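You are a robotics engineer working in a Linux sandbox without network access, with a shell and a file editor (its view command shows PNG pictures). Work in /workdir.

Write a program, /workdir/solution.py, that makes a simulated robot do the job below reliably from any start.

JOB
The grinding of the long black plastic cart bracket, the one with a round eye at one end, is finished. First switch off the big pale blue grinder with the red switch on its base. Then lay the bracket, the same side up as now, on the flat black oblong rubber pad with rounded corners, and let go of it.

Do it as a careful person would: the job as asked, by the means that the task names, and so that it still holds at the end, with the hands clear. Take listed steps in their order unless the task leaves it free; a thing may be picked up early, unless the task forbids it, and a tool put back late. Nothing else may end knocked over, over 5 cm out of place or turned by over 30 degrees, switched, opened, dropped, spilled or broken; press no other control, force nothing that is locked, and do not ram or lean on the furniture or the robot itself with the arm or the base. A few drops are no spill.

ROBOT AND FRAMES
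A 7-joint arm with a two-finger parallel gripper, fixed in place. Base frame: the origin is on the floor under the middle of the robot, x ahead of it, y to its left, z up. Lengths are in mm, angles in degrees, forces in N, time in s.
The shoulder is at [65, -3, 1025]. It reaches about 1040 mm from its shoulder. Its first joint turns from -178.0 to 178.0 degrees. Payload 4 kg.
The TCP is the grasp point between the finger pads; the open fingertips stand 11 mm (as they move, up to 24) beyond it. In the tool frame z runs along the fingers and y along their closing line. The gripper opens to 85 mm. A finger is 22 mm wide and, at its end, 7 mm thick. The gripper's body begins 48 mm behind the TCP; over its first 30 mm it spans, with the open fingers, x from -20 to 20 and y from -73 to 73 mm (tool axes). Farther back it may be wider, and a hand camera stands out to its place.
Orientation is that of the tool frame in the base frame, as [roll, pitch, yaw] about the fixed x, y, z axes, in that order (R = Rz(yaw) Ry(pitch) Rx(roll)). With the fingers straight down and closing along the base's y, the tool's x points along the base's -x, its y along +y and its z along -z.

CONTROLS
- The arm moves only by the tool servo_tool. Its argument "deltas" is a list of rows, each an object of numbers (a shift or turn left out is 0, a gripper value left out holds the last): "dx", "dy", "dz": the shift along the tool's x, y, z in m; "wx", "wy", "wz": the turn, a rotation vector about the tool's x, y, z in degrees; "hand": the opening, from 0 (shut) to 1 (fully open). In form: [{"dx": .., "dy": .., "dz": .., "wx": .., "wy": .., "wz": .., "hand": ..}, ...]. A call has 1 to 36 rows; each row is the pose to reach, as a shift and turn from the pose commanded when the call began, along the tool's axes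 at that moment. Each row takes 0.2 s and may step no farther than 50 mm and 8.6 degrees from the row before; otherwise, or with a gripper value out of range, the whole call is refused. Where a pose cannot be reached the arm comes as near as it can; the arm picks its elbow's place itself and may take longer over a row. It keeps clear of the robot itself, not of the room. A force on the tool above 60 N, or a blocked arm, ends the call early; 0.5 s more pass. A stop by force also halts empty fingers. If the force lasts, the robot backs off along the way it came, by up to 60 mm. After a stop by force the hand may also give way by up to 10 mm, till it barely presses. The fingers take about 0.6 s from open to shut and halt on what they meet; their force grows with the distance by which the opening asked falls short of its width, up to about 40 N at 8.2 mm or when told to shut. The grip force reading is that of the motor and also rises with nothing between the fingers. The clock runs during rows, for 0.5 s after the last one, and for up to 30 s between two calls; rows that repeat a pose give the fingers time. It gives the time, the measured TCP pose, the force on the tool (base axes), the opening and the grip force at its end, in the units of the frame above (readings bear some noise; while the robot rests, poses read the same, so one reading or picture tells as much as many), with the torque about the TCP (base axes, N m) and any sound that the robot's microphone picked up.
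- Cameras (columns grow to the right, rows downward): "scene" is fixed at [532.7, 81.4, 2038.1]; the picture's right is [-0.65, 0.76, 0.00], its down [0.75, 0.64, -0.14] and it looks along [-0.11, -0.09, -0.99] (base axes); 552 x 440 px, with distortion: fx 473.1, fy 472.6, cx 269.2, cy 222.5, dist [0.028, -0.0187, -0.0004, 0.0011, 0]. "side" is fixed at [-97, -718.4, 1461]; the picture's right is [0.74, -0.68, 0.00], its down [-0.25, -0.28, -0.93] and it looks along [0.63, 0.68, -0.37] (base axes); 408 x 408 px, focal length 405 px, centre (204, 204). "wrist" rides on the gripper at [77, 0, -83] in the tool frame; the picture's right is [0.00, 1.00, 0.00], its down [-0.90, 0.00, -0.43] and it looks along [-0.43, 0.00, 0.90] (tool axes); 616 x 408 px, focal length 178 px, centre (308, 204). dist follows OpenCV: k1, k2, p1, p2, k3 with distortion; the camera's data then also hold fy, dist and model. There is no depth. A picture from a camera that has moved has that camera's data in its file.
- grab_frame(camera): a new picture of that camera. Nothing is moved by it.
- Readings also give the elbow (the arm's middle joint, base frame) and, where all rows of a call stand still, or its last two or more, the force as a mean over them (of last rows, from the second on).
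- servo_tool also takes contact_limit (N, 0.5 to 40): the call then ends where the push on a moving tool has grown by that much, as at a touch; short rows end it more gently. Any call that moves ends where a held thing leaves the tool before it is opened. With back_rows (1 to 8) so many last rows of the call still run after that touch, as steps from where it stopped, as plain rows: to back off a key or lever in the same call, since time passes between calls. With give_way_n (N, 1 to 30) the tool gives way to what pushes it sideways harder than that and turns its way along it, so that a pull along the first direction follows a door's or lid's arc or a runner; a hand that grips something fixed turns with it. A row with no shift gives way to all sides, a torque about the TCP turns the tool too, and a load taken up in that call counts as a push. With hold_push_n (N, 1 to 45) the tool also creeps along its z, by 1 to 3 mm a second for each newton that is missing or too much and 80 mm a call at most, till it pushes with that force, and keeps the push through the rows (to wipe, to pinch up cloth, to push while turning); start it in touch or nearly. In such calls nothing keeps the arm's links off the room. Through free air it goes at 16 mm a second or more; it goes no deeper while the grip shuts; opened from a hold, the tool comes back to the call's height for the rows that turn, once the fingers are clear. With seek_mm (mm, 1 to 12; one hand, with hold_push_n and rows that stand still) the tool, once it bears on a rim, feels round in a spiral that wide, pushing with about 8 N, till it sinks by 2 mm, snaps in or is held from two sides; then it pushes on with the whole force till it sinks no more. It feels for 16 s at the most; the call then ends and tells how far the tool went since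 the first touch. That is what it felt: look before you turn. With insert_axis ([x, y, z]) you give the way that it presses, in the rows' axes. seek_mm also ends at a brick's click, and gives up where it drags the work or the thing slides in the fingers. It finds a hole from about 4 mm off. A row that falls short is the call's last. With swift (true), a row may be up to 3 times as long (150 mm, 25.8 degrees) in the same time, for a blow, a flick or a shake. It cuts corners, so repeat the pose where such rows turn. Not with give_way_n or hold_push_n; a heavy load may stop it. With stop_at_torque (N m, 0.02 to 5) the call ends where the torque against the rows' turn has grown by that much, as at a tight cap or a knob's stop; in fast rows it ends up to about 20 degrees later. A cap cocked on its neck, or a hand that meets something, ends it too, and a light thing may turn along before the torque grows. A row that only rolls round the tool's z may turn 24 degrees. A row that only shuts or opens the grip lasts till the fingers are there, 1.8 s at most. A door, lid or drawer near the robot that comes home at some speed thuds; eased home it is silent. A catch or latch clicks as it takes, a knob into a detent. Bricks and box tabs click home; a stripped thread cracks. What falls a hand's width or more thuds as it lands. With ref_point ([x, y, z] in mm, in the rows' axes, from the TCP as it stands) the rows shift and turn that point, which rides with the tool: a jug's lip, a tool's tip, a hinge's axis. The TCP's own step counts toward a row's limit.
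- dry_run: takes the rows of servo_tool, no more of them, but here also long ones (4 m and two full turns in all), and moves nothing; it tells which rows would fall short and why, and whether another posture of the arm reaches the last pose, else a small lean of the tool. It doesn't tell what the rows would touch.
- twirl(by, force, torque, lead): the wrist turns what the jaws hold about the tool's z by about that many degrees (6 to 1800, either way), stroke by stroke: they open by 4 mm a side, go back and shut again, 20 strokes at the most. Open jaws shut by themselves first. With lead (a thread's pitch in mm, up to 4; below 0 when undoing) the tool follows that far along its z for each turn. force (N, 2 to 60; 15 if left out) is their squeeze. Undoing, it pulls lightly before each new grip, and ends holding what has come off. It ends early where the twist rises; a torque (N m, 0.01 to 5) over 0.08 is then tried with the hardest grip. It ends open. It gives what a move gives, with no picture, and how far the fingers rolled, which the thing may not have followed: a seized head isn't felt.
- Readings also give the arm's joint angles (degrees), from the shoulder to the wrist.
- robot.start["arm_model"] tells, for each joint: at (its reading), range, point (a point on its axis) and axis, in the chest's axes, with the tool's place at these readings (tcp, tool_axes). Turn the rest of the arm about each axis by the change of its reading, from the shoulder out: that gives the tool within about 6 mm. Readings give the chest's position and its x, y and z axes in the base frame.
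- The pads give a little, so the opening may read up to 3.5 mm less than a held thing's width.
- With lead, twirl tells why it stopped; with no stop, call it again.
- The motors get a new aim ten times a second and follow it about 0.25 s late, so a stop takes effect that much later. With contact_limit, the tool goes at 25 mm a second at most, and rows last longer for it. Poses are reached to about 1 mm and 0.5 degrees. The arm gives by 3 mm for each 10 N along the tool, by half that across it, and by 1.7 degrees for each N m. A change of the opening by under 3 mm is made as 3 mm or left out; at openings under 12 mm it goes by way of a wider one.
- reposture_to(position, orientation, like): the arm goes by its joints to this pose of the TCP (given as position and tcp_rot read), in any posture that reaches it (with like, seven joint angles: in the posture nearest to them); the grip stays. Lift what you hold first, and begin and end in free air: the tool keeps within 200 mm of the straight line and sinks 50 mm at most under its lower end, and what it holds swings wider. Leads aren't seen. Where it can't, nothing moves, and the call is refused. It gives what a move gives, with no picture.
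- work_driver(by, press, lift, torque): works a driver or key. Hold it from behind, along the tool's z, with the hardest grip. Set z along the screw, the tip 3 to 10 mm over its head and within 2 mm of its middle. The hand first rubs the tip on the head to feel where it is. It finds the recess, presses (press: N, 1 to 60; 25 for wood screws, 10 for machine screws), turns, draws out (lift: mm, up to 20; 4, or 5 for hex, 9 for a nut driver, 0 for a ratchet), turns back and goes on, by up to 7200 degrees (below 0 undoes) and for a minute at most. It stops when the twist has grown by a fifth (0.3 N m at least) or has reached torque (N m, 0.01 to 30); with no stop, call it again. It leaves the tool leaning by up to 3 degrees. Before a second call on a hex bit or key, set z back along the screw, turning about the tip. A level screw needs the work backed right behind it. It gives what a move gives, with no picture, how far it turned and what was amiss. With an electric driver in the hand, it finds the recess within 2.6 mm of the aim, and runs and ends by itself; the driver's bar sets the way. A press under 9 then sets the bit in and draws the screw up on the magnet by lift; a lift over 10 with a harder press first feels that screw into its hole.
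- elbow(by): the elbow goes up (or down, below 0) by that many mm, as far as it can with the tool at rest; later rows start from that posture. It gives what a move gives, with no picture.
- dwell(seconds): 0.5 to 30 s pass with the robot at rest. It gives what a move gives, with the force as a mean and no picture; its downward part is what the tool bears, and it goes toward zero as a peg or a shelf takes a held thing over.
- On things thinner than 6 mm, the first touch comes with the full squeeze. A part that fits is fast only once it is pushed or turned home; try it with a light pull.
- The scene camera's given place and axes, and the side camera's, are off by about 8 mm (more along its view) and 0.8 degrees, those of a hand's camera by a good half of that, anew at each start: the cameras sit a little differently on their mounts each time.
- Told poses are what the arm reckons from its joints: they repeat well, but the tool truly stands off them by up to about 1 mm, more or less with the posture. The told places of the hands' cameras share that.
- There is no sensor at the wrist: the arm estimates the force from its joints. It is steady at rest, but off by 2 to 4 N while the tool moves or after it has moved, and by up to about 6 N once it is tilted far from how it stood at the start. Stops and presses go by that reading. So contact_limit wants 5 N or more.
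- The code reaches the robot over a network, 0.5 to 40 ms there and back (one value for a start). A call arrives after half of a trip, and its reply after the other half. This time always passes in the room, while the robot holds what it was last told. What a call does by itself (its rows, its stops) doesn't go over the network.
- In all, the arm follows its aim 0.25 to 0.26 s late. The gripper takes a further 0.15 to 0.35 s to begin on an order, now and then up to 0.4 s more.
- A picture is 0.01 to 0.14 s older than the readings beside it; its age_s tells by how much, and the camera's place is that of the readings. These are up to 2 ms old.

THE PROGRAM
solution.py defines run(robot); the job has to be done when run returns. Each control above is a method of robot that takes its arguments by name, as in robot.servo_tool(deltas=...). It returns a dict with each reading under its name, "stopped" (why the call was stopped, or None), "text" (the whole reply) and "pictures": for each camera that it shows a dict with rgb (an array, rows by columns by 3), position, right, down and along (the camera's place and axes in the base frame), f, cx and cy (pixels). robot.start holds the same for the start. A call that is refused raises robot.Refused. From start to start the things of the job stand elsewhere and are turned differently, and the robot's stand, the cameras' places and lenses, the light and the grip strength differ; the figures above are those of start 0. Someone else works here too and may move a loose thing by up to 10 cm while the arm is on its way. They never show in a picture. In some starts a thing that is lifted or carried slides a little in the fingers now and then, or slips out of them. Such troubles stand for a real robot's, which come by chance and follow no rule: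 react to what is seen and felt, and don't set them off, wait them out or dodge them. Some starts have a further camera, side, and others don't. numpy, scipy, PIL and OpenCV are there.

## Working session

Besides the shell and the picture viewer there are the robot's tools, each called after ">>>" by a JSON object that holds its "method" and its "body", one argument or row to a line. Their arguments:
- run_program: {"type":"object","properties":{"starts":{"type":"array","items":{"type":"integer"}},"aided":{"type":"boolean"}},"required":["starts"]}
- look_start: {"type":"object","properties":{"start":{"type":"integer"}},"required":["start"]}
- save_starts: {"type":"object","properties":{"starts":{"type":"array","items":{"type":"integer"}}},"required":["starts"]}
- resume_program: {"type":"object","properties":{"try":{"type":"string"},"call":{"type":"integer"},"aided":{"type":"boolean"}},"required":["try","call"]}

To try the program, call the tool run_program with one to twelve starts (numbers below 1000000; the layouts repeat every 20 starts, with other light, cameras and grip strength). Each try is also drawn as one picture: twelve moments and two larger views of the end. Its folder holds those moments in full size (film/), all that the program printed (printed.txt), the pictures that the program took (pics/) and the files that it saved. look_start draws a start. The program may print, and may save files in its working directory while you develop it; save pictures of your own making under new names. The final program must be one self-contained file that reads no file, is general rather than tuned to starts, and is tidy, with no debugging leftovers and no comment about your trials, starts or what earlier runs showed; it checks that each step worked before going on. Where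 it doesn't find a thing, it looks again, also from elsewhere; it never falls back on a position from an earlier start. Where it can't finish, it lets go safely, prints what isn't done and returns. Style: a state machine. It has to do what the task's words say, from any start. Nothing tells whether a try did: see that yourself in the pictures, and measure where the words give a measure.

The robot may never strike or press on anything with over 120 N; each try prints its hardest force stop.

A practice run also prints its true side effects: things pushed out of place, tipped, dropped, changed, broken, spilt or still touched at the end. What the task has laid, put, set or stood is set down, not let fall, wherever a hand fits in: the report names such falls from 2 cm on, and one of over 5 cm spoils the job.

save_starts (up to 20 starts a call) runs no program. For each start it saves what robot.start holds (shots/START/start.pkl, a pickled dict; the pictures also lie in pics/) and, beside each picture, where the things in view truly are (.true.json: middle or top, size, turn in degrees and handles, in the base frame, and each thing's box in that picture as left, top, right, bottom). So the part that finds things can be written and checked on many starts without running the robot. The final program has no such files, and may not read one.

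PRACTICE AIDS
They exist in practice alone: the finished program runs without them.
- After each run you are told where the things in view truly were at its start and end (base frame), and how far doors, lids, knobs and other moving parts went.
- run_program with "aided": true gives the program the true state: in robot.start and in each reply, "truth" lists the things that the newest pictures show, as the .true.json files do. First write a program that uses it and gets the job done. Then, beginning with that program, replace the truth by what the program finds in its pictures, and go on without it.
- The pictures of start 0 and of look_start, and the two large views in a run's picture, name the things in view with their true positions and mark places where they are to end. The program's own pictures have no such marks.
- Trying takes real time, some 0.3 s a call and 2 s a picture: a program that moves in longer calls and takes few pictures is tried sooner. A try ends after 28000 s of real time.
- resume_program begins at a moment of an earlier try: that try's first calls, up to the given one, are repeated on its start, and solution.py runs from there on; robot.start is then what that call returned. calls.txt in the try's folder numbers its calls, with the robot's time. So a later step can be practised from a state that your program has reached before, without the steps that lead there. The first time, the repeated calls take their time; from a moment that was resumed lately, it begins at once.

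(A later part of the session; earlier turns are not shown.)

View /tmp/m3.png

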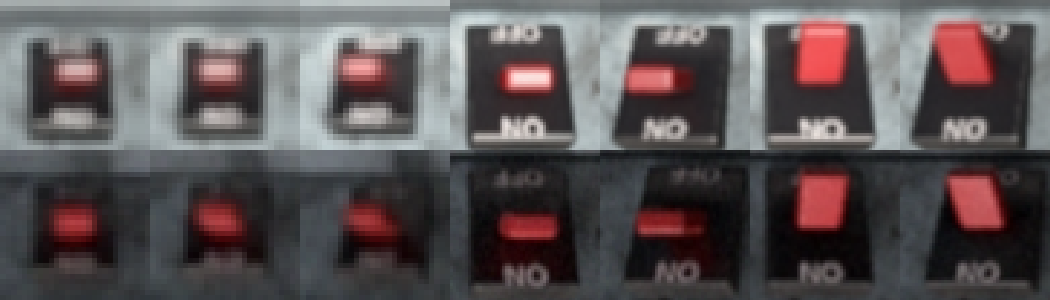

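>>> {"method": "run_program", "body": {
  "starts": [454512,565613,676714,787815,898916,909017,141418,252519,363639,474754,585877,696991]
}}

```text
start 454512: the program ran to its end; ended at 94 s after 77 calls; force stops 0; side effects: none; picture: runs/021_start454512/film.png
truly, at the start (base frame, mm): big grinder switch middle [573.0, 225.0, 952.0], turned to 25.0 degrees (shut -25.0, open 25.0); cracked cart bracket middle [525.0, 21.0, 1053.0], turned -90.0 degrees; rubber pad middle [578.0, -321.0, 908.0], turned -49.0 degrees; big grinder right eye shield middle [661.0, 20.0, 1199.0], turned to 160.0 degrees (shut -48.0, open 160.0); coarse grinding wheel middle [670.0, 20.0, 1062.0], turned to 129671.0 degrees (shut 0.0, open 360.0); big grinder left eye shield middle [563.0, 470.0, 1145.0], turned to -48.0 degrees (shut -48.0, open 160.0); backing pad middle [585.0, -22.0, 912.0], turned -90.0 degrees; fine grinding wheel middle [670.0, 470.0, 1062.0], turned to 129671.0 degrees (shut 0.0, open 360.0)
truly, at the end (base frame, mm): big grinder switch middle [573.0, 225.0, 942.0], turned to -24.9 degrees (shut -25.0, open 25.0); cracked cart bracket middle [577.0, -326.0, 935.0], turned -90.0 degrees; rubber pad middle [578.0, -321.0, 908.0], turned -49.0 degrees; drill bit middle [556.0, -220.0, 902.0], turned 6.0 degrees; drill bit middle [554.0, -214.0, 902.0], turned 6.0 degrees; drill bit middle [553.0, -207.0, 902.0], turned 6.0 degrees; drill bit middle [552.0, -201.0, 902.0], turned 6.0 degrees; drill bit middle [551.0, -194.0, 902.0], turned 6.0 degrees; drill bit middle [550.0, -187.0, 902.0], turned 6.0 degrees; drill bit middle [548.0, -181.0, 902.0], turned 6.0 degrees; hex nut middle [661.0, -202.0, 909.0], turned 17.0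 degrees; shallow tin middle [670.0, -194.0, 915.0], turned -90.0 degrees; washer middle [682.0, -192.0, 905.0], turned -149.0 degrees; hex nut middle [686.0, -179.0, 909.0], turned -165.0 degrees; steel shim middle [735.0, -320.0, 901.0], turned -66.0 degrees; brass cap middle [724.0, -139.0, 904.0], turned -90.0 degrees
truly, parts that move: big grinder switch turns from -25 (shut) to 25 (open) degrees: 25 at the start, -24.9 to 25 on the way, -24.9 at the end; big grinder right eye shield turns from -48 (shut) to 160 (open) degrees: 160 at the start, 160 to 160 on the way, 160 at the end; coarse grinding wheel turns from 0 (shut) to 360 (open) degrees: 129671 at the start, 129671 to 1.05422e+06 on the way, 1.05422e+06 at the end; big grinder left eye shield turns from -48 (shut) to 160 (open) degrees: -48 at the start, -48 to -48 on the way, -48 at the end; fine grinding wheel turns from 0 (shut) to 360 (open) degrees: 129671 at the start, 129671 to 784075 on the way, 784075 at the end; small grinder right eye shield turns from -48 (shut) to 160 (open) degrees: 160 at the start, 160 to 160 on the way, 160 at the end; small grinding wheel turns from 0 (shut) to 360 (open) degrees: 0 at the start, 0 to 0 on the way, 0 at the end
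Done.

start 565613: the program ran to its end; ended at 104 s after 77 calls; force stops 0; side effects: none; picture: runs/021_start565613/film.png
truly, at the start (base frame, mm): big grinder switch middle [523.0, 225.0, 952.0], turned to 25.0 degrees (shut -25.0, open 25.0); cracked cart bracket middle [475.0, 21.0, 1053.0], turned -90.0 degrees; rubber pad middle [531.0, -345.0, 908.0], turned 157.0 degrees; big grinder right eye shield middle [611.0, 20.0, 1199.0], turned to 160.0 degrees (shut -48.0, open 160.0); coarse grinding wheel middle [620.0, 20.0, 1062.0], turned to 128631.5 degrees (shut 0.0, open 360.0); drill bit middle [498.0, -181.0, 902.0], turned 6.0 degrees; drill bit middle [500.0, -187.0, 902.0], turned 6.0 degrees; drill bit middle [501.0, -194.0, 902.0], turned 6.0 degrees; drill bit middle [502.0, -200.0, 902.0], turned 6.0 degrees; drill bit middle [503.0, -207.0, 902.0], turned 6.0 degrees; drill bit middle [504.0, -214.0, 902.0], turned 6.0 degrees; drill bit middle [506.0, -220.0, 902.0], turned 6.0 degrees; backing pad middle [535.0, -22.0, 912.0], turned -90.0 degrees; hex nut middle [611.0, -202.0, 909.0], turned 17.0 degrees; shallow tin middle [620.0, -194.0, 915.0], turned -90.0 degrees
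truly, at the end (base frame, mm): big grinder switch middle [523.0, 225.0, 942.0], turned to -24.9 degrees (shut -25.0, open 25.0); cracked cart bracket middle [532.0, -347.0, 935.0], turned -90.0 degrees; rubber pad middle [531.0, -345.0, 908.0], turned 157.0 degrees; drill bit middle [506.0, -220.0, 902.0], turned 6.0 degrees; drill bit middle [504.0, -214.0, 902.0], turned 6.0 degrees; drill bit middle [503.0, -207.0, 902.0], turned 6.0 degrees; drill bit middle [502.0, -200.0, 902.0], turned 6.0 degrees; drill bit middle [501.0, -194.0, 902.0], turned 6.0 degrees; drill bit middle [500.0, -187.0, 902.0], turned 6.0 degrees; drill bit middle [498.0, -181.0, 902.0], turned 6.0 degrees; hex nut middle [611.0, -202.0, 909.0], turned 17.0 degrees; shallow tin middle [620.0, -194.0, 915.0], turned -90.0 degrees; washer middle [632.0, -192.0, 905.0], turned -149.0 degrees; hex nut middle [636.0, -179.0, 909.0], turned -165.0 degrees; steel shim middle [685.0, -320.0, 901.0], turned -66.0 degrees; tin can middle [699.0, -424.0, 967.0], turned -90.0 degrees
truly, parts that move: big grinder switch turns from -25 (shut) to 25 (open) degrees: 25 at the start, -24.9 to 25 on the way, -24.9 at the end; big grinder right eye shield turns from -48 (shut) to 160 (open) degrees: 160 at the start, 160 to 160 on the way, 160 at the end; coarse grinding wheel turns from 0 (shut) to 360 (open) degrees: 128632 at the start, 128632 to 1.2845e+06 on the way, 1.2845e+06 at the end; big grinder left eye shield turns from -48 (shut) to 160 (open) degrees: -48 at the start, -48 to -48 on the way, -48 at the end; fine grinding wheel turns from 0 (shut) to 360 (open) degrees: 478835 at the start, 478835 to 1.27729e+06 on the way, 1.27729e+06 at the end; small grinder right eye shield turns from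 -48 (shut) to 160 (open) degrees: 160 at the start, 160 to 160 on the way, 160 at the end; small grinding wheel turns from 0 (shut) to 360 (open) degrees: 0 at the start, 0 to 0 on the way, 0 at the end
Done.

start 676714: the program ran to its end; ended at 98 s after 77 calls; force stops 0; side effects: none; picture: runs/021_start676714/film.png
truly, at the start (base frame, mm): big grinder switch middle [573.0, 275.0, 952.0], turned to 25.0 degrees (shut -25.0, open 25.0); cracked cart bracket middle [525.0, 71.0, 1053.0], turned -90.0 degrees; rubber pad middle [559.0, -290.0, 908.0], turned -10.0 degrees; big grinder right eye shield middle [661.0, 70.0, 1199.0], turned to 160.0 degrees (shut -48.0, open 160.0); coarse grinding wheel middle [670.0, 70.0, 1062.0], turned to 128631.5 degrees (shut 0.0, open 360.0); big grinder left eye shield middle [563.0, 520.0, 1145.0], turned to -48.0 degrees (shut -48.0, open 160.0)
truly, at the end (base frame, mm): big grinder switch middle [573.0, 275.0, 942.0], turned to -24.9 degrees (shut -25.0, open 25.0); cracked cart bracket middle [559.0, -297.0, 935.0], turned -90.0 degrees; rubber pad middle [559.0, -290.0, 908.0], turned -10.0 degrees; drill bit middle [556.0, -170.0, 902.0], turned 6.0 degrees; drill bit middle [554.0, -164.0, 902.0], turned 6.0 degrees; drill bit middle [553.0, -157.0, 902.0], turned 6.0 degrees; drill bit middle [552.0, -150.0, 902.0], turned 6.0 degrees; drill bit middle [551.0, -144.0, 902.0], turned 6.0 degrees; drill bit middle [550.0, -137.0, 902.0], turned 6.0 degrees; drill bit middle [548.0, -131.0, 902.0], turned 6.0 degrees; hex nut middle [661.0, -152.0, 909.0], turned 17.0 degrees; shallow tin middle [670.0, -144.0, 915.0], turned -90.0 degrees; washer middle [682.0, -141.0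, 905.0], turned -149.0 degrees; hex nut middle [686.0, -129.0, 909.0], turned -165.0 degrees; steel shim middle [736.0, -270.0, 901.0], turned -66.0 degrees; tin can middle [749.0, -374.0, 967.0], turned -90.0 degrees
truly, parts that move: big grinder switch turns from -25 (shut) to 25 (open) degrees: 25 at the start, -24.9 to 25 on the way, -24.9 at the end; big grinder right eye shield turns from -48 (shut) to 160 (open) degrees: 160 at the start, 160 to 160 on the way, 160 at the end; coarse grinding wheel turns from 0 (shut) to 360 (open) degrees: 128632 at the start, 128632 to 1.06916e+06 on the way, 1.06916e+06 at the end; big grinder left eye shield turns from -48 (shut) to 160 (open) degrees: -48 at the start, -48 to -48 on the way, -48 at the end; fine grinding wheel turns from 0 (shut) to 360 (open) degrees: 272899 at the start, 272899 to 1.06777e+06 on the way, 1.06777e+06 at the end; small grinder right eye shield turns from -48 (shut) to 160 (open) degrees: 160 at the start, 160 to 160 on the way, 160 at the end; small grinding wheel turns from 0 (shut) to 360 (open) degrees: 0 at the start, 0 to 0 on the way, 0 at the end
Done.

start 787815: the program ran to its end; ended at 106 s after 77 calls; force stops 0; side effects: none; picture: runs/021_start787815/film.png
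truly, at the start (base frame, mm): big grinder switch middle [573.0, 275.0, 952.0], turned to 25.0 degrees (shut -25.0, open 25.0); cracked cart bracket middle [525.0, 71.0, 1053.0], turned -90.0 degrees; rubber pad middle [616.0, -281.0, 908.0], turned -7.0 degrees; big grinder right eye shield middle [661.0, 70.0, 1199.0], turned to 160.0 degrees (shut -48.0, open 160.0); drill bit middle [548.0, -131.0, 902.0], turned 6.0 degrees; drill bit middle [550.0, -137.0, 902.0], turned 6.0 degrees; drill bit middle [551.0, -144.0, 902.0], turned 6.0 degrees; drill bit middle [552.0, -150.0, 902.0], turned 6.0 degrees; drill bit middle [553.0, -157.0, 902.0], turned 6.0 degrees; coarse grinding wheel middle [670.0, 70.0, 1062.0], turned to 133621.3 degrees (shut 0.0, open 360.0); drill bit middle [554.0, -164.0, 902.0], turned 6.0 degrees; drill bit middle [556.0, -170.0, 902.0], turned 6.0 degrees; backing pad middle [585.0, 29.0, 912.0], turned -90.0 degrees; hex nut middle [661.0, -152.0, 909.0], turned 17.0 degrees; shallow tin middle [670.0, -144.0, 915.0], turned -90.0 degrees
truly, at the end (base frame, mm): big grinder switch middle [573.0, 275.0, 942.0], turned to -24.9 degrees (shut -25.0, open 25.0); cracked cart bracket middle [616.0, -285.0, 935.0], turned -90.0 degrees; rubber pad middle [616.0, -281.0, 908.0], turned -7.0 degrees; drill bit middle [556.0, -170.0, 902.0], turned 6.0 degrees; drill bit middle [554.0, -164.0, 902.0], turned 6.0 degrees; drill bit middle [553.0, -157.0, 902.0], turned 6.0 degrees; drill bit middle [552.0, -150.0, 902.0], turned 6.0 degrees; drill bit middle [551.0, -144.0, 902.0], turned 6.0 degrees; drill bit middle [550.0, -137.0, 902.0], turned 6.0 degrees; drill bit middle [548.0, -131.0, 902.0], turned 6.0 degrees; hex nut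 middle [661.0, -152.0, 909.0], turned 17.0 degrees; shallow tin middle [670.0, -144.0, 915.0], turned -90.0 degrees; steel shim middle [736.0, -270.0, 901.0], turned -66.0 degrees; tin can middle [749.0, -374.0, 967.0], turned -90.0 degrees; brass cap middle [724.0, -89.0, 904.0], turned -90.0 degrees; welding rod stub middle [744.0, -375.0, 941.0], turned -81.0 degrees
truly, parts that move: big grinder switch turns from -25 (shut) to 25 (open) degrees: 25 at the start, -24.9 to 25 on the way, -24.9 at the end; big grinder right eye shield turns from -48 (shut) to 160 (open) degrees: 160 at the start, 160 to 160 on the way, 160 at the end; coarse grinding wheel turns from 0 (shut) to 360 (open) degrees: 133621 at the start, 133621 to 1.32308e+06 on the way, 1.32308e+06 at the end; big grinder left eye shield turns from -48 (shut) to 160 (open) degrees: -48 at the start, -48 to -48 on the way, -48 at the end; fine grinding wheel turns from 0 (shut) to 360 (open) degrees: 538253 at the start, 538253 to 1.04816e+06 on the way, 1.04816e+06 at the end; small grinder right eye shield turns from -48 (shut) to 160 (open) degrees: 160 at the start, 160 to 160 on the way, 160 at the end; small grinding wheel turns from 0 (shut) to 360 (open) degrees: 0 at the start, 0 to 0 on the way, 0 at the end
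Done.

start 898916: the program ran to its end; ended at 95 s after 77 calls; force stops 0; side effects: none; picture: runs/021_start898916/film.png
truly, at the start (base frame, mm): big grinder switch middle [573.0, 225.0, 952.0], turned to 25.0 degrees (shut -25.0, open 25.0); cracked cart bracket middle [525.0, 21.0, 1053.0], turned -90.0 degrees; rubber pad middle [627.0, -411.0, 908.0], turned -90.0 degrees; big grinder right eye shield middle [661.0, 20.0, 1199.0], turned to 160.0 degrees (shut -48.0, open 160.0); coarse grinding wheel middle [670.0, 20.0, 1062.0], turned to 131750.1 degrees (shut 0.0, open 360.0); backing pad middle [585.0, -22.0, 912.0], turned -90.0 degrees; drill bit middle [548.0, -181.0, 902.0], turned 6.0 degrees; drill bit middle [550.0, -187.0, 902.0], turned 6.0 degrees; drill bit middle [551.0, -194.0, 902.0], turned 6.0 degrees; drill bit middle [552.0, -201.0, 902.0], turned 6.0 degrees; drill bit middle [553.0, -207.0, 902.0], turned 6.0 degrees; drill bit middle [554.0, -214.0, 902.0], turned 6.0 degrees; drill bit middle [556.0, -220.0, 902.0], turned 6.0 degrees
truly, at the end (base frame, mm): big grinder switch middle [573.0, 225.0, 942.0], turned to -24.9 degrees (shut -25.0, open 25.0); cracked cart bracket middle [618.0, -401.0, 935.0], turned -110.0 degrees; rubber pad middle [627.0, -411.0, 908.0], turned -90.0 degrees; drill bit middle [556.0, -220.0, 902.0], turned 6.0 degrees; drill bit middle [554.0, -214.0, 902.0], turned 6.0 degrees; drill bit middle [553.0, -207.0, 902.0], turned 6.0 degrees; drill bit middle [552.0, -201.0, 902.0], turned 6.0 degrees; drill bit middle [551.0, -194.0, 902.0], turned 6.0 degrees; drill bit middle [550.0, -187.0, 902.0], turned 6.0 degrees; drill bit middle [548.0, -181.0, 902.0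], turned 6.0 degrees; hex nut middle [661.0, -202.0, 909.0], turned 17.0 degrees; tin can middle [749.0, -424.0, 967.0], turned -90.0 degrees; shallow tin middle [670.0, -194.0, 915.0], turned -90.0 degrees; steel shim middle [735.0, -320.0, 901.0], turned -66.0 degrees; washer middle [682.0, -192.0, 905.0], turned -149.0 degrees; welding rod stub middle [759.0, -423.0, 942.0], turned -85.0 degrees
truly, parts that move: big grinder switch turns from -25 (shut) to 25 (open) degrees: 25 at the start, -24.9 to 25 on the way, -24.9 at the end; big grinder right eye shield turns from -48 (shut) to 160 (open) degrees: 160 at the start, 160 to 160 on the way, 160 at the end; coarse grinding wheel turns from 0 (shut) to 360 (open) degrees: 131750 at the start, 131750 to 1.07787e+06 on the way, 1.07787e+06 at the end; big grinder left eye shield turns from -48 (shut) to 160 (open) degrees: -48 at the start, -48 to -48 on the way, -48 at the end; fine grinding wheel turns from 0 (shut) to 360 (open) degrees: 283291 at the start, 283291 to 1.07016e+06 on the way, 1.07016e+06 at the end; small grinder right eye shield turns from -48 (shut) to 160 (open) degrees: 160 at the start, 160 to 160 on the way, 160 at the end; small grinding wheel turns from 0 (shut) to 360 (open) degrees: 0 at the start, 0 to 0 on the way, 0 at the end
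Done.

start 909017: the program ran to its end; ended at 94 s after 77 calls; force stops 0; side effects: none; picture: runs/021_start909017/film.png
truly, at the start (base frame, mm): big grinder switch middle [573.0, 225.0, 952.0], turned to 25.0 degrees (shut -25.0, open 25.0); cracked cart bracket middle [525.0, 21.0, 1053.0], turned -90.0 degrees; rubber pad middle [566.0, -310.0, 908.0], turned 179.0 degrees; big grinder right eye shield middle [661.0, 20.0, 1199.0], turned to 160.0 degrees (shut -48.0, open 160.0); coarse grinding wheel middle [670.0, 20.0, 1062.0], turned to 130918.5 degrees (shut 0.0, open 360.0); backing pad middle [585.0, -21.0, 912.0], turned -90.0 degrees; drill bit middle [548.0, -181.0, 902.0], turned 6.0 degrees; drill bit middle [550.0, -187.0, 902.0], turned 6.0 degrees; drill bit middle [551.0, -194.0, 902.0], turned 6.0 degrees; drill bit middle [552.0, -200.0, 902.0], turned 6.0 degrees; drill bit middle [553.0, -207.0, 902.0], turned 6.0 degrees; drill bit middle [554.0, -214.0, 902.0], turned 6.0 degrees; drill bit middle [556.0, -220.0, 902.0], turned 6.0 degrees
truly, at the end (base frame, mm): big grinder switch middle [573.0, 225.0, 942.0], turned to -24.9 degrees (shut -25.0, open 25.0); cracked cart bracket middle [566.0, -314.0, 935.0], turned -91.0 degrees; rubber pad middle [566.0, -310.0, 908.0], turned 179.0 degrees; drill bit middle [556.0, -220.0, 902.0], turned 6.0 degrees; drill bit middle [554.0, -214.0, 902.0], turned 6.0 degrees; drill bit middle [553.0, -207.0, 902.0], turned 6.0 degrees; drill bit middle [552.0, -200.0, 902.0], turned 6.0 degrees; drill bit middle [551.0, -194.0, 902.0], turned 6.0 degrees; drill bit middle [550.0, -187.0, 902.0], turned 6.0 degrees; drill bit middle [548.0, -181.0, 902.0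], turned 6.0 degrees; hex nut middle [661.0, -202.0, 909.0], turned 17.0 degrees; shallow tin middle [670.0, -194.0, 915.0], turned -90.0 degrees; washer middle [682.0, -191.0, 905.0], turned -149.0 degrees; hex nut middle [686.0, -179.0, 909.0], turned -165.0 degrees; backing pad middle [585.0, -21.0, 912.0], turned -90.0 degrees; steel shim middle [736.0, -320.0, 901.0], turned -66.0 degrees
truly, parts that move: big grinder switch turns from -25 (shut) to 25 (open) degrees: 25 at the start, -24.9 to 25 on the way, -24.9 at the end; big grinder right eye shield turns from -48 (shut) to 160 (open) degrees: 160 at the start, 160 to 160 on the way, 160 at the end; coarse grinding wheel turns from 0 (shut) to 360 (open) degrees: 130918 at the start, 130918 to 1.08244e+06 on the way, 1.08244e+06 at the end; big grinder left eye shield turns from -48 (shut) to 160 (open) degrees: -48 at the start, -48 to -48 on the way, -48 at the end; fine grinding wheel turns from 0 (shut) to 360 (open) degrees: 285578 at the start, 285578 to 1.07178e+06 on the way, 1.07178e+06 at the end; small grinder right eye shield turns from -48 (shut) to 160 (open) degrees: 160 at the start, 160 to 160 on the way, 160 at the end; small grinding wheel turns from 0 (shut) to 360 (open) degrees: 0 at the start, 0 to 0 on the way, 0 at the end
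Done.

start 141418: the program ran to its end; ended at 99 s after 77 calls; force stops 0; side effects: none; picture: runs/021_start141418/film.png
truly, at the start (base frame, mm): big grinder switch middle [623.0, 225.0, 952.0], turned to 25.0 degrees (shut -25.0, open 25.0); cracked cart bracket middle [575.0, 21.0, 1053.0], turned -90.0 degrees; rubber pad middle [630.0, -396.0, 908.0], turned 173.0 degrees; big grinder right eye shield middle [711.0, 20.0, 1199.0], turned to 160.0 degrees (shut -48.0, open 160.0); coarse grinding wheel middle [720.0, 20.0, 1062.0], turned to 129878.9 degrees (shut 0.0, open 360.0); big grinder left eye shield middle [613.0, 470.0, 1145.0], turned to -48.0 degrees (shut -48.0, open 160.0); backing pad middle [635.0, -22.0, 912.0], turned -90.0 degrees
truly, at the end (base frame, mm): big grinder switch middle [623.0, 225.0, 942.0], turned to -24.9 degrees (shut -25.0, open 25.0); cracked cart bracket middle [631.0, -394.0, 935.0], turned -96.0 degrees; rubber pad middle [630.0, -396.0, 908.0], turned 173.0 degrees; drill bit middle [606.0, -220.0, 902.0], turned 6.0 degrees; drill bit middle [604.0, -214.0, 902.0], turned 6.0 degrees; drill bit middle [603.0, -207.0, 902.0], turned 6.0 degrees; drill bit middle [602.0, -201.0, 902.0], turned 6.0 degrees; drill bit middle [601.0, -194.0, 902.0], turned 6.0 degrees; drill bit middle [600.0, -187.0, 902.0], turned 6.0 degrees; drill bit middle [598.0, -181.0, 902.0], turned 6.0 degrees; hex nut middle [711.0, -202.0, 909.0], turned 17.0 degrees; shallow tin middle [720.0, -194.0, 915.0], turned -90.0 degrees; tin can middle [799.0, -424.0, 967.0], turned -90.0 degrees; washer middle [732.0, -192.0, 905.0], turned -149.0 degrees; welding rod stub middle [794.0, -425.0, 941.0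], turned -81.0 degrees; steel shim middle [785.0, -320.0, 901.0], turned -66.0 degrees
truly, parts that move: big grinder switch turns from -25 (shut) to 25 (open) degrees: 25 at the start, -24.9 to 25 on the way, -24.9 at the end; big grinder right eye shield turns from -48 (shut) to 160 (open) degrees: 160 at the start, 160 to 160 on the way, 160 at the end; coarse grinding wheel turns from 0 (shut) to 360 (open) degrees: 129879 at the start, 129879 to 1.12435e+06 on the way, 1.12435e+06 at the end; big grinder left eye shield turns from -48 (shut) to 160 (open) degrees: -48 at the start, -48 to -48 on the way, -48 at the end; fine grinding wheel turns from 0 (shut) to 360 (open) degrees: 289319 at the start, 289319 to 1.12063e+06 on the way, 1.12063e+06 at the end; small grinder right eye shield turns from -48 (shut) to 160 (open) degrees: 160 at the start, 160 to 160 on the way, 160 at the end; small grinding wheel turns from 0 (shut) to 360 (open) degrees: 0 at the start, 0 to 0 on the way, 0 at the end
Done.

start 252519: the program ran to its end; ended at 99 s after 77 calls; force stops 0; side effects: none; picture: runs/021_start252519/film.png
truly, at the start (base frame, mm): big grinder switch middle [573.0, 225.0, 952.0], turned to 25.0 degrees (shut -25.0, open 25.0); cracked cart bracket middle [525.0, 21.0, 1053.0], turned -90.0 degrees; rubber pad middle [551.0, -334.0, 908.0], turned -180.0 degrees; big grinder right eye shield middle [661.0, 20.0, 1199.0], turned to 160.0 degrees (shut -48.0, open 160.0); coarse grinding wheel middle [670.0, 20.0, 1062.0], turned to 132789.7 degrees (shut 0.0, open 360.0); backing pad middle [585.0, -21.0, 912.0], turned -90.0 degrees; big grinder left eye shield middle [563.0, 470.0, 1145.0], turned to -48.0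 degrees (shut -48.0, open 160.0)
truly, at the end (base frame, mm): big grinder switch middle [573.0, 225.0, 942.0], turned to -24.9 degrees (shut -25.0, open 25.0); cracked cart bracket middle [551.0, -339.0, 935.0], turned -90.0 degrees; rubber pad middle [551.0, -334.0, 908.0], turned 180.0 degrees; drill bit middle [556.0, -220.0, 902.0], turned 6.0 degrees; drill bit middle [554.0, -214.0, 902.0], turned 6.0 degrees; drill bit middle [553.0, -207.0, 902.0], turned 6.0 degrees; drill bit middle [552.0, -200.0, 902.0], turned 6.0 degrees; drill bit middle [551.0, -194.0, 902.0], turned 6.0 degrees; drill bit middle [550.0, -187.0, 902.0], turned 6.0 degrees; drill bit middle [548.0, -181.0, 902.0], turned 6.0 degrees; hex nut middle [661.0, -202.0, 909.0], turned 17.0 degrees; shallow tin middle [670.0, -194.0, 915.0], turned -90.0 degrees; washer middle [682.0, -191.0, 905.0], turned -149.0 degrees; hex nut middle [686.0, -179.0, 909.0], turned -165.0 degrees; steel shim middle [736.0, -320.0, 901.0], turned -66.0 degrees; backing pad middle [585.0, -21.0, 912.0], turned -90.0 degrees
truly, parts that move: big grinder switch turns from -25 (shut) to 25 (open) degrees: 25 at the start, -24.9 to 25 on the way, -24.9 at the end; big grinder right eye shield turns from -48 (shut) to 160 (open) degrees: 160 at the start, 160 to 160 on the way, 160 at the end; coarse grinding wheel turns from 0 (shut) to 360 (open) degrees: 132790 at the start, 132790 to 1.06957e+06 on the way, 1.06957e+06 at the end; big grinder left eye shield turns from -48 (shut) to 160 (open) degrees: -48 at the start, -48 to -48 on the way, -48 at the end; fine grinding wheel turns from 0 (shut) to 360 (open) degrees: 263962 at the start, 263962 to 1.06761e+06 on the way, 1.06761e+06 at the end;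 small grinder right eye shield turns from -48 (shut) to 160 (open) degrees: 160 at the start, 160 to 160 on the way, 160 at the end; small grinding wheel turns from 0 (shut) to 360 (open) degrees: 0 at the start, 0 to 0 on the way, 0 at the end
Done.

start 363639: the program ran to its end; ended at 97 s after 77 calls; force stops 0; side effects: none; picture: runs/021_start363639/film.png
truly, at the start (base frame, mm): big grinder switch middle [573.0, 225.0, 952.0], turned to 25.0 degrees (shut -25.0, open 25.0); cracked cart bracket middle [525.0, 21.0, 1053.0], turned -90.0 degrees; rubber pad middle [551.0, -334.0, 908.0], turned 180.0 degrees; big grinder left eye shield middle [563.0, 470.0, 1145.0], turned to -48.0 degrees (shut -48.0, open 160.0); big grinder right eye shield middle [661.0, 20.0, 1199.0], turned to 160.0 degrees (shut -48.0, open 160.0); coarse grinding wheel middle [670.0, 20.0, 1062.0], turned to 128423.6 degrees (shut 0.0, open 360.0); fine grinding wheel middle [670.0, 470.0, 1062.0], turned to 128423.6 degrees (shut 0.0, open 360.0); backing pad middle [585.0, -22.0, 912.0], turned -90.0 degrees
truly, at the end (base frame, mm): big grinder switch middle [573.0, 225.0, 942.0], turned to -24.9 degrees (shut -25.0, open 25.0); cracked cart bracket middle [550.0, -335.0, 935.0], turned -90.0 degrees; rubber pad middle [551.0, -334.0, 908.0], turned 180.0 degrees; drill bit middle [556.0, -220.0, 902.0], turned 6.0 degrees; drill bit middle [554.0, -214.0, 902.0], turned 6.0 degrees; drill bit middle [553.0, -207.0, 902.0], turned 6.0 degrees; drill bit middle [552.0, -201.0, 902.0], turned 6.0 degrees; drill bit middle [551.0, -194.0, 902.0], turned 6.0 degrees; drill bit middle [550.0, -187.0, 902.0], turned 6.0 degrees; drill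 bit middle [548.0, -181.0, 902.0], turned 6.0 degrees; hex nut middle [661.0, -202.0, 909.0], turned 17.0 degrees; shallow tin middle [670.0, -194.0, 915.0], turned -90.0 degrees; washer middle [682.0, -192.0, 905.0], turned -149.0 degrees; hex nut middle [686.0, -179.0, 909.0], turned -165.0 degrees; steel shim middle [735.0, -320.0, 901.0], turned -66.0 degrees; backing pad middle [585.0, -22.0, 912.0], turned -90.0 degrees
truly, parts that move: big grinder switch turns from -25 (shut) to 25 (open) degrees: 25 at the start, -24.9 to 25 on the way, -24.9 at the end; big grinder left eye shield turns from -48 (shut) to 160 (open) degrees: -48 at the start, -48 to -48 on the way, -48 at the end; big grinder right eye shield turns from -48 (shut) to 160 (open) degrees: 160 at the start, 160 to 160 on the way, 160 at the end; coarse grinding wheel turns from 0 (shut) to 360 (open) degrees: 128424 at the start, 128424 to 1.06044e+06 on the way, 1.06044e+06 at the end; fine grinding wheel turns from 0 (shut) to 360 (open) degrees: 128424 at the start, 128424 to 1.05792e+06 on the way, 1.05792e+06 at the end; small grinder right eye shield turns from -48 (shut) to 160 (open) degrees: 160 at the start, 160 to 160 on the way, 160 at the end; small grinding wheel turns from 0 (shut) to 360 (open) degrees: 0 at the start, 0 to 0 on the way, 0 at the end
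Done.

start 474754: the program ran to its end; ended at 100 s after 77 calls; force stops 0; side effects: none; picture: runs/021_start474754/film.png
truly, at the start (base frame, mm): big grinder switch middle [573.0, 275.0, 952.0], turned to 25.0 degrees (shut -25.0, open 25.0); cracked cart bracket middle [525.0, 71.0, 1053.0], turned -90.0 degrees; rubber pad middle [559.0, -290.0, 908.0], turned -10.0 degrees; big grinder right eye shield middle [661.0, 70.0, 1199.0], turned to 160.0 degrees (shut -48.0, open 160.0); big grinder left eye shield middle [563.0, 520.0, 1145.0], turned to -48.0 degrees (shut -48.0, open 160.0); coarse grinding wheel middle [670.0, 70.0, 1062.0], turned to 127176.1 degrees (shut 0.0, open 360.0); backing pad middle [585.0, 28.0, 912.0], turned -90.0 degrees; fine grinding wheel middle [670.0, 520.0, 1062.0], turned to 127176.1 degrees (shut 0.0, open 360.0)
truly, at the end (base frame, mm): big grinder switch middle [573.0, 275.0, 942.0], turned to -24.9 degrees (shut -25.0, open 25.0); cracked cart bracket middle [560.0, -296.0, 935.0], turned -90.0 degrees; rubber pad middle [559.0, -290.0, 908.0], turned -10.0 degrees; drill bit middle [556.0, -170.0, 902.0], turned 6.0 degrees; drill bit middle [554.0, -164.0, 902.0], turned 6.0 degrees; drill bit middle [553.0, -157.0, 902.0], turned 6.0 degrees; drill bit middle [552.0, -151.0, 902.0], turned 6.0 degrees; drill bit middle [551.0, -144.0, 902.0], turned 6.0 degrees; drill bit middle [550.0, -137.0, 902.0], turned 6.0 degrees; drill bit middle [548.0, -131.0, 902.0], turned 6.0 degrees; hex nut middle [661.0, -152.0, 909.0], turned 17.0 degrees; shallow tin middle [670.0, -144.0, 915.0], turned -90.0 degrees; washer middle [682.0, -142.0, 905.0], turned -149.0 degrees; hex nut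 middle [686.0, -129.0, 909.0], turned -165.0 degrees; steel shim middle [735.0, -270.0, 901.0], turned -66.0 degrees; tin can middle [749.0, -374.0, 967.0], turned -90.0 degrees
truly, parts that move: big grinder switch turns from -25 (shut) to 25 (open) degrees: 25 at the start, -24.9 to 25 on the way, -24.9 at the end; big grinder right eye shield turns from -48 (shut) to 160 (open) degrees: 160 at the start, 160 to 160 on the way, 160 at the end; big grinder left eye shield turns from -48 (shut) to 160 (open) degrees: -48 at the start, -48 to -48 on the way, -48 at the end; coarse grinding wheel turns from 0 (shut) to 360 (open) degrees: 127176 at the start, 127176 to 1.16086e+06 on the way, 1.16086e+06 at the end; fine grinding wheel turns from 0 (shut) to 360 (open) degrees: 127176 at the start, 127176 to 1.15637e+06 on the way, 1.15637e+06 at the end; small grinder right eye shield turns from -48 (shut) to 160 (open) degrees: 160 at the start, 160 to 160 on the way, 160 at the end; small grinding wheel turns from 0 (shut) to 360 (open) degrees: 0 at the start, 0 to 0 on the way, 0 at the end
Done.

start 585877: the program ran to its end; ended at 105 s after 77 calls; force stops 0; side effects: none; picture: runs/021_start585877/film.png
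truly, at the start (base frame, mm): big grinder switch middle [573.0, 225.0, 952.0], turned to 25.0 degrees (shut -25.0, open 25.0); cracked cart bracket middle [525.0, 21.0, 1053.0], turned -90.0 degrees; rubber pad middle [566.0, -310.0, 908.0], turned 179.0 degrees; big grinder right eye shield middle [661.0, 20.0, 1199.0], turned to 160.0 degrees (shut -48.0, open 160.0); coarse grinding wheel middle [670.0, 20.0, 1062.0], turned to 133621.3 degrees (shut 0.0, open 360.0); backing pad middle [585.0, -22.0, 912.0], turned -90.0 degrees; drill bit middle [548.0, -181.0, 902.0], turned 6.0 degrees; drill bit middle [550.0, -187.0, 902.0], turned 6.0 degrees; drill bit middle [551.0, -194.0, 902.0], turned 6.0 degrees; drill bit middle [552.0, -201.0, 902.0], turned 6.0 degrees; drill bit middle [553.0, -207.0, 902.0], turned 6.0 degrees; drill bit middle [554.0, -214.0, 902.0], turned 6.0 degrees; drill bit middle [556.0, -220.0, 902.0], turned 6.0 degrees
truly, at the end (base frame, mm): big grinder switch middle [573.0, 225.0, 942.0], turned to -24.9 degrees (shut -25.0, open 25.0); cracked cart bracket middle [567.0, -312.0, 935.0], turned -90.0 degrees; rubber pad middle [566.0, -310.0, 908.0], turned 179.0 degrees; drill bit middle [556.0, -220.0, 902.0], turned 6.0 degrees; drill bit middle [554.0, -214.0, 902.0], turned 6.0 degrees; drill bit middle [553.0, -207.0, 902.0], turned 6.0 degrees; drill bit middle [552.0, -201.0, 902.0], turned 6.0 degrees; drill bit middle [551.0, -194.0, 902.0], turned 6.0 degrees; drill bit middle [550.0, -187.0, 902.0], turned 6.0 degrees; drill bit middle [548.0, -181.0, 902.0], turned 6.0 degrees; hex nut middle [661.0, -202.0, 909.0], turned 17.0 degrees; shallow tin middle [670.0, -194.0, 915.0], turned -90.0 degrees; washer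 middle [682.0, -192.0, 905.0], turned -149.0 degrees; hex nut middle [686.0, -179.0, 909.0], turned -165.0 degrees; backing pad middle [585.0, -22.0, 912.0], turned -90.0 degrees; steel shim middle [735.0, -320.0, 901.0], turned -66.0 degrees
truly, parts that move: big grinder switch turns from -25 (shut) to 25 (open) degrees: 25 at the start, -24.9 to 25 on the way, -24.9 at the end; big grinder right eye shield turns from -48 (shut) to 160 (open) degrees: 160 at the start, 160 to 160 on the way, 160 at the end; coarse grinding wheel turns from 0 (shut) to 360 (open) degrees: 133621 at the start, 133621 to 1.32806e+06 on the way, 1.32806e+06 at the end; big grinder left eye shield turns from -48 (shut) to 160 (open) degrees: -48 at the start, -48 to -48 on the way, -48 at the end; fine grinding wheel turns from 0 (shut) to 360 (open) degrees: 542408 at the start, 542408 to 1.31981e+06 on the way, 1.31981e+06 at the end; small grinder right eye shield turns from -48 (shut) to 160 (open) degrees: 160 at the start, 160 to 160 on the way, 160 at the end; small grinding wheel turns from 0 (shut) to 360 (open) degrees: 0 at the start, 0 to 0 on the way, 0 at the end
Done.

start 696991: the program ran to its end; ended at 99 s after 77 calls; force stops 0; side effects: none; picture: runs/021_start696991/film.png
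truly, at the start (base frame, mm): big grinder switch middle [573.0, 225.0, 952.0], turned to 25.0 degrees (shut -25.0, open 25.0); cracked cart bracket middle [525.0, 21.0, 1053.0], turned -90.0 degrees; rubber pad middle [574.0, -413.0, 908.0], turned -74.0 degrees; big grinder left eye shield middle [563.0, 470.0, 1145.0], turned to -48.0 degrees (shut -48.0, open 160.0); big grinder right eye shield middle [661.0, 20.0, 1199.0], turned to 160.0 degrees (shut -48.0, open 160.0); coarse grinding wheel middle [670.0, 20.0, 1062.0], turned to 128007.7 degrees (shut 0.0, open 360.0); fine grinding wheel middle [670.0, 470.0, 1062.0], turned to 128007.7 degrees (shut 0.0, open 360.0); backing pad middle [585.0, -22.0, 912.0], turned -90.0 degrees
truly, at the end (base frame, mm): big grinder switch middle [573.0, 225.0, 942.0], turned to -24.9 degrees (shut -25.0, open 25.0); cracked cart bracket middle [575.0, -416.0, 935.0], turned -101.0 degrees; rubber pad middle [574.0, -413.0, 908.0], turned -74.0 degrees; drill bit middle [556.0, -220.0, 902.0], turned 6.0 degrees; drill bit middle [554.0, -214.0, 902.0], turned 6.0 degrees; drill bit middle [553.0, -207.0, 902.0], turned 6.0 degrees; drill bit middle [552.0, -201.0, 902.0], turned 6.0 degrees; hex nut middle [661.0, -202.0, 909.0], turned 17.0 degrees; tin can middle [749.0, -424.0, 967.0], turned -90.0 degrees; welding rod stub middle [744.0, -425.0, 941.0], turned -81.0 degrees; shallow tin middle [670.0, -194.0, 915.0], turned -90.0 degrees; wide tape roll middle [651.0, -557.0, 946.0], turned -90.0 degrees; welding rod stub middle [748.0, -425.0, 939.0], turned -89.0 degrees; steel shim middle [735.0, -320.0, 901.0], turned -66.0 degrees; welding rod stub middle [759.0, -423.0, 942.0], turned -85.0 degrees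; washer middle [682.0, -192.0, 905.0], turned -149.0 degrees
truly, parts that move: big grinder switch turns from -25 (shut) to 25 (open) degrees: 25 at the start, -24.9 to 25 on the way, -24.9 at the end; big grinder left eye shield turns from -48 (shut) to 160 (open) degrees: -48 at the start, -48 to -48 on the way, -48 at the end; big grinder right eye shield turns from -48 (shut) to 160 (open) degrees: 160 at the start, 160 to 160 on the way, 160 at the end; coarse grinding wheel turns from 0 (shut) to 360 (open) degrees: 128008 at the start, 128008 to 1.07995e+06 on the way, 1.07995e+06 at the end; fine grinding wheel turns from 0 (shut) to 360 (open) degrees: 128008 at the start, 128008 to 1.07854e+06 on the way, 1.07854e+06 at the end; small grinder right eye shield turns from -48 (shut) to 160 (open) degrees: 160 at the start, 160 to 160 on the way, 160 at the end; small grinding wheel turns from 0 (shut) to 360 (open) degrees: 0 at the start, 0 to 0 on the way, 0 at the end
Done.
```

View /workdir/runs/021_start898916/film.png

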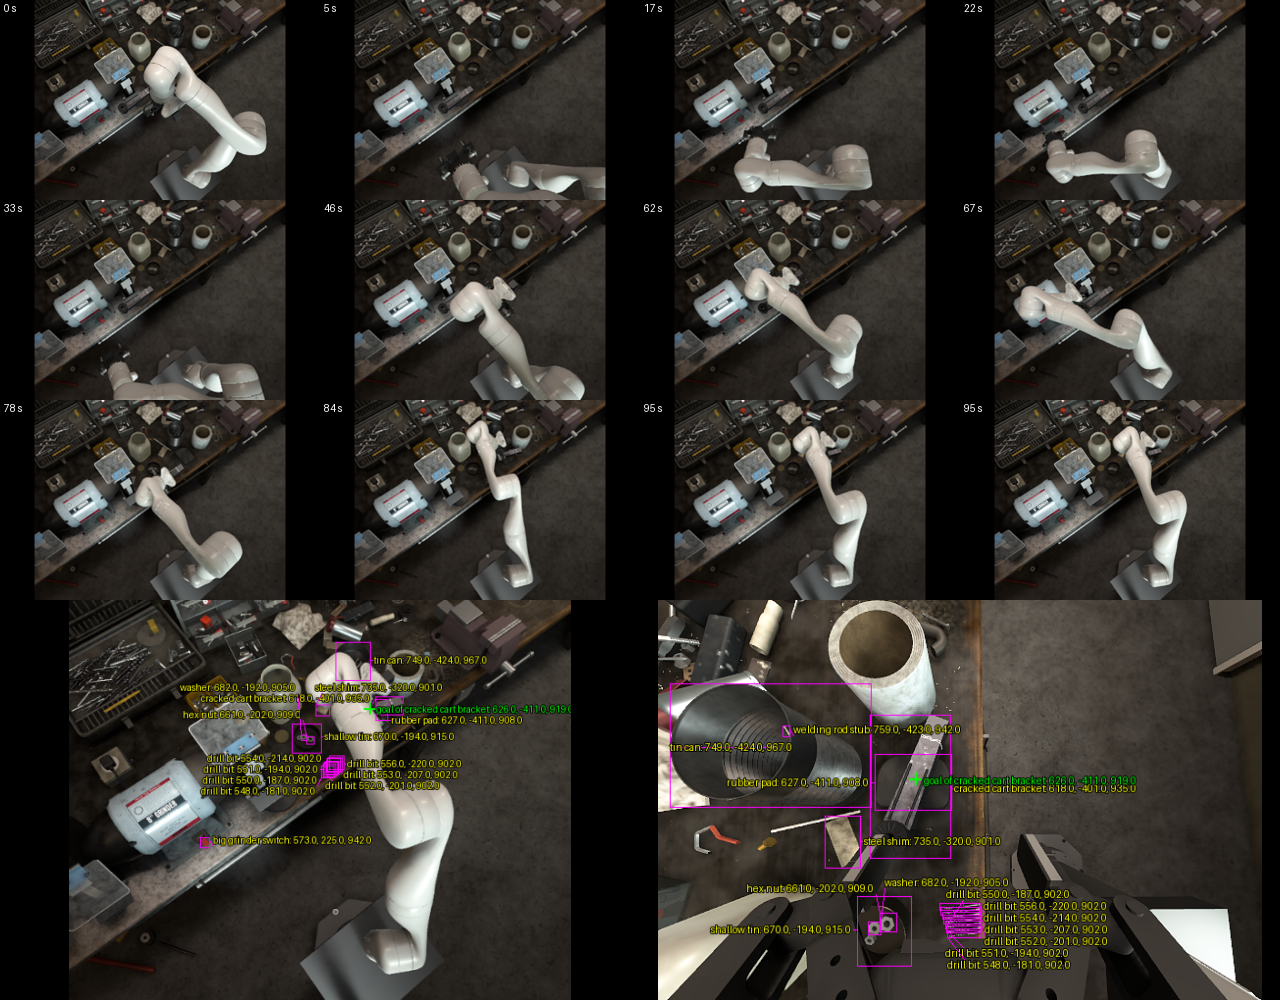

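```bash
cd /workdir; md5sum solution.py runs/021_start898916/solution.py runs/020_start111100/solution.py; cat runs/02[01]_*/printed.txt | sort | uniq -c; grep -n -E "truth|pickle|np\.(load|save)|DEV|_note" solution.py
```

```text
db67be9b9c44a7646272205690e0088b  solution.py
db67be9b9c44a7646272205690e0088b  runs/021_start898916/solution.py
db67be9b9c44a7646272205690e0088b  runs/020_start111100/solution.py
     24 Done.
```

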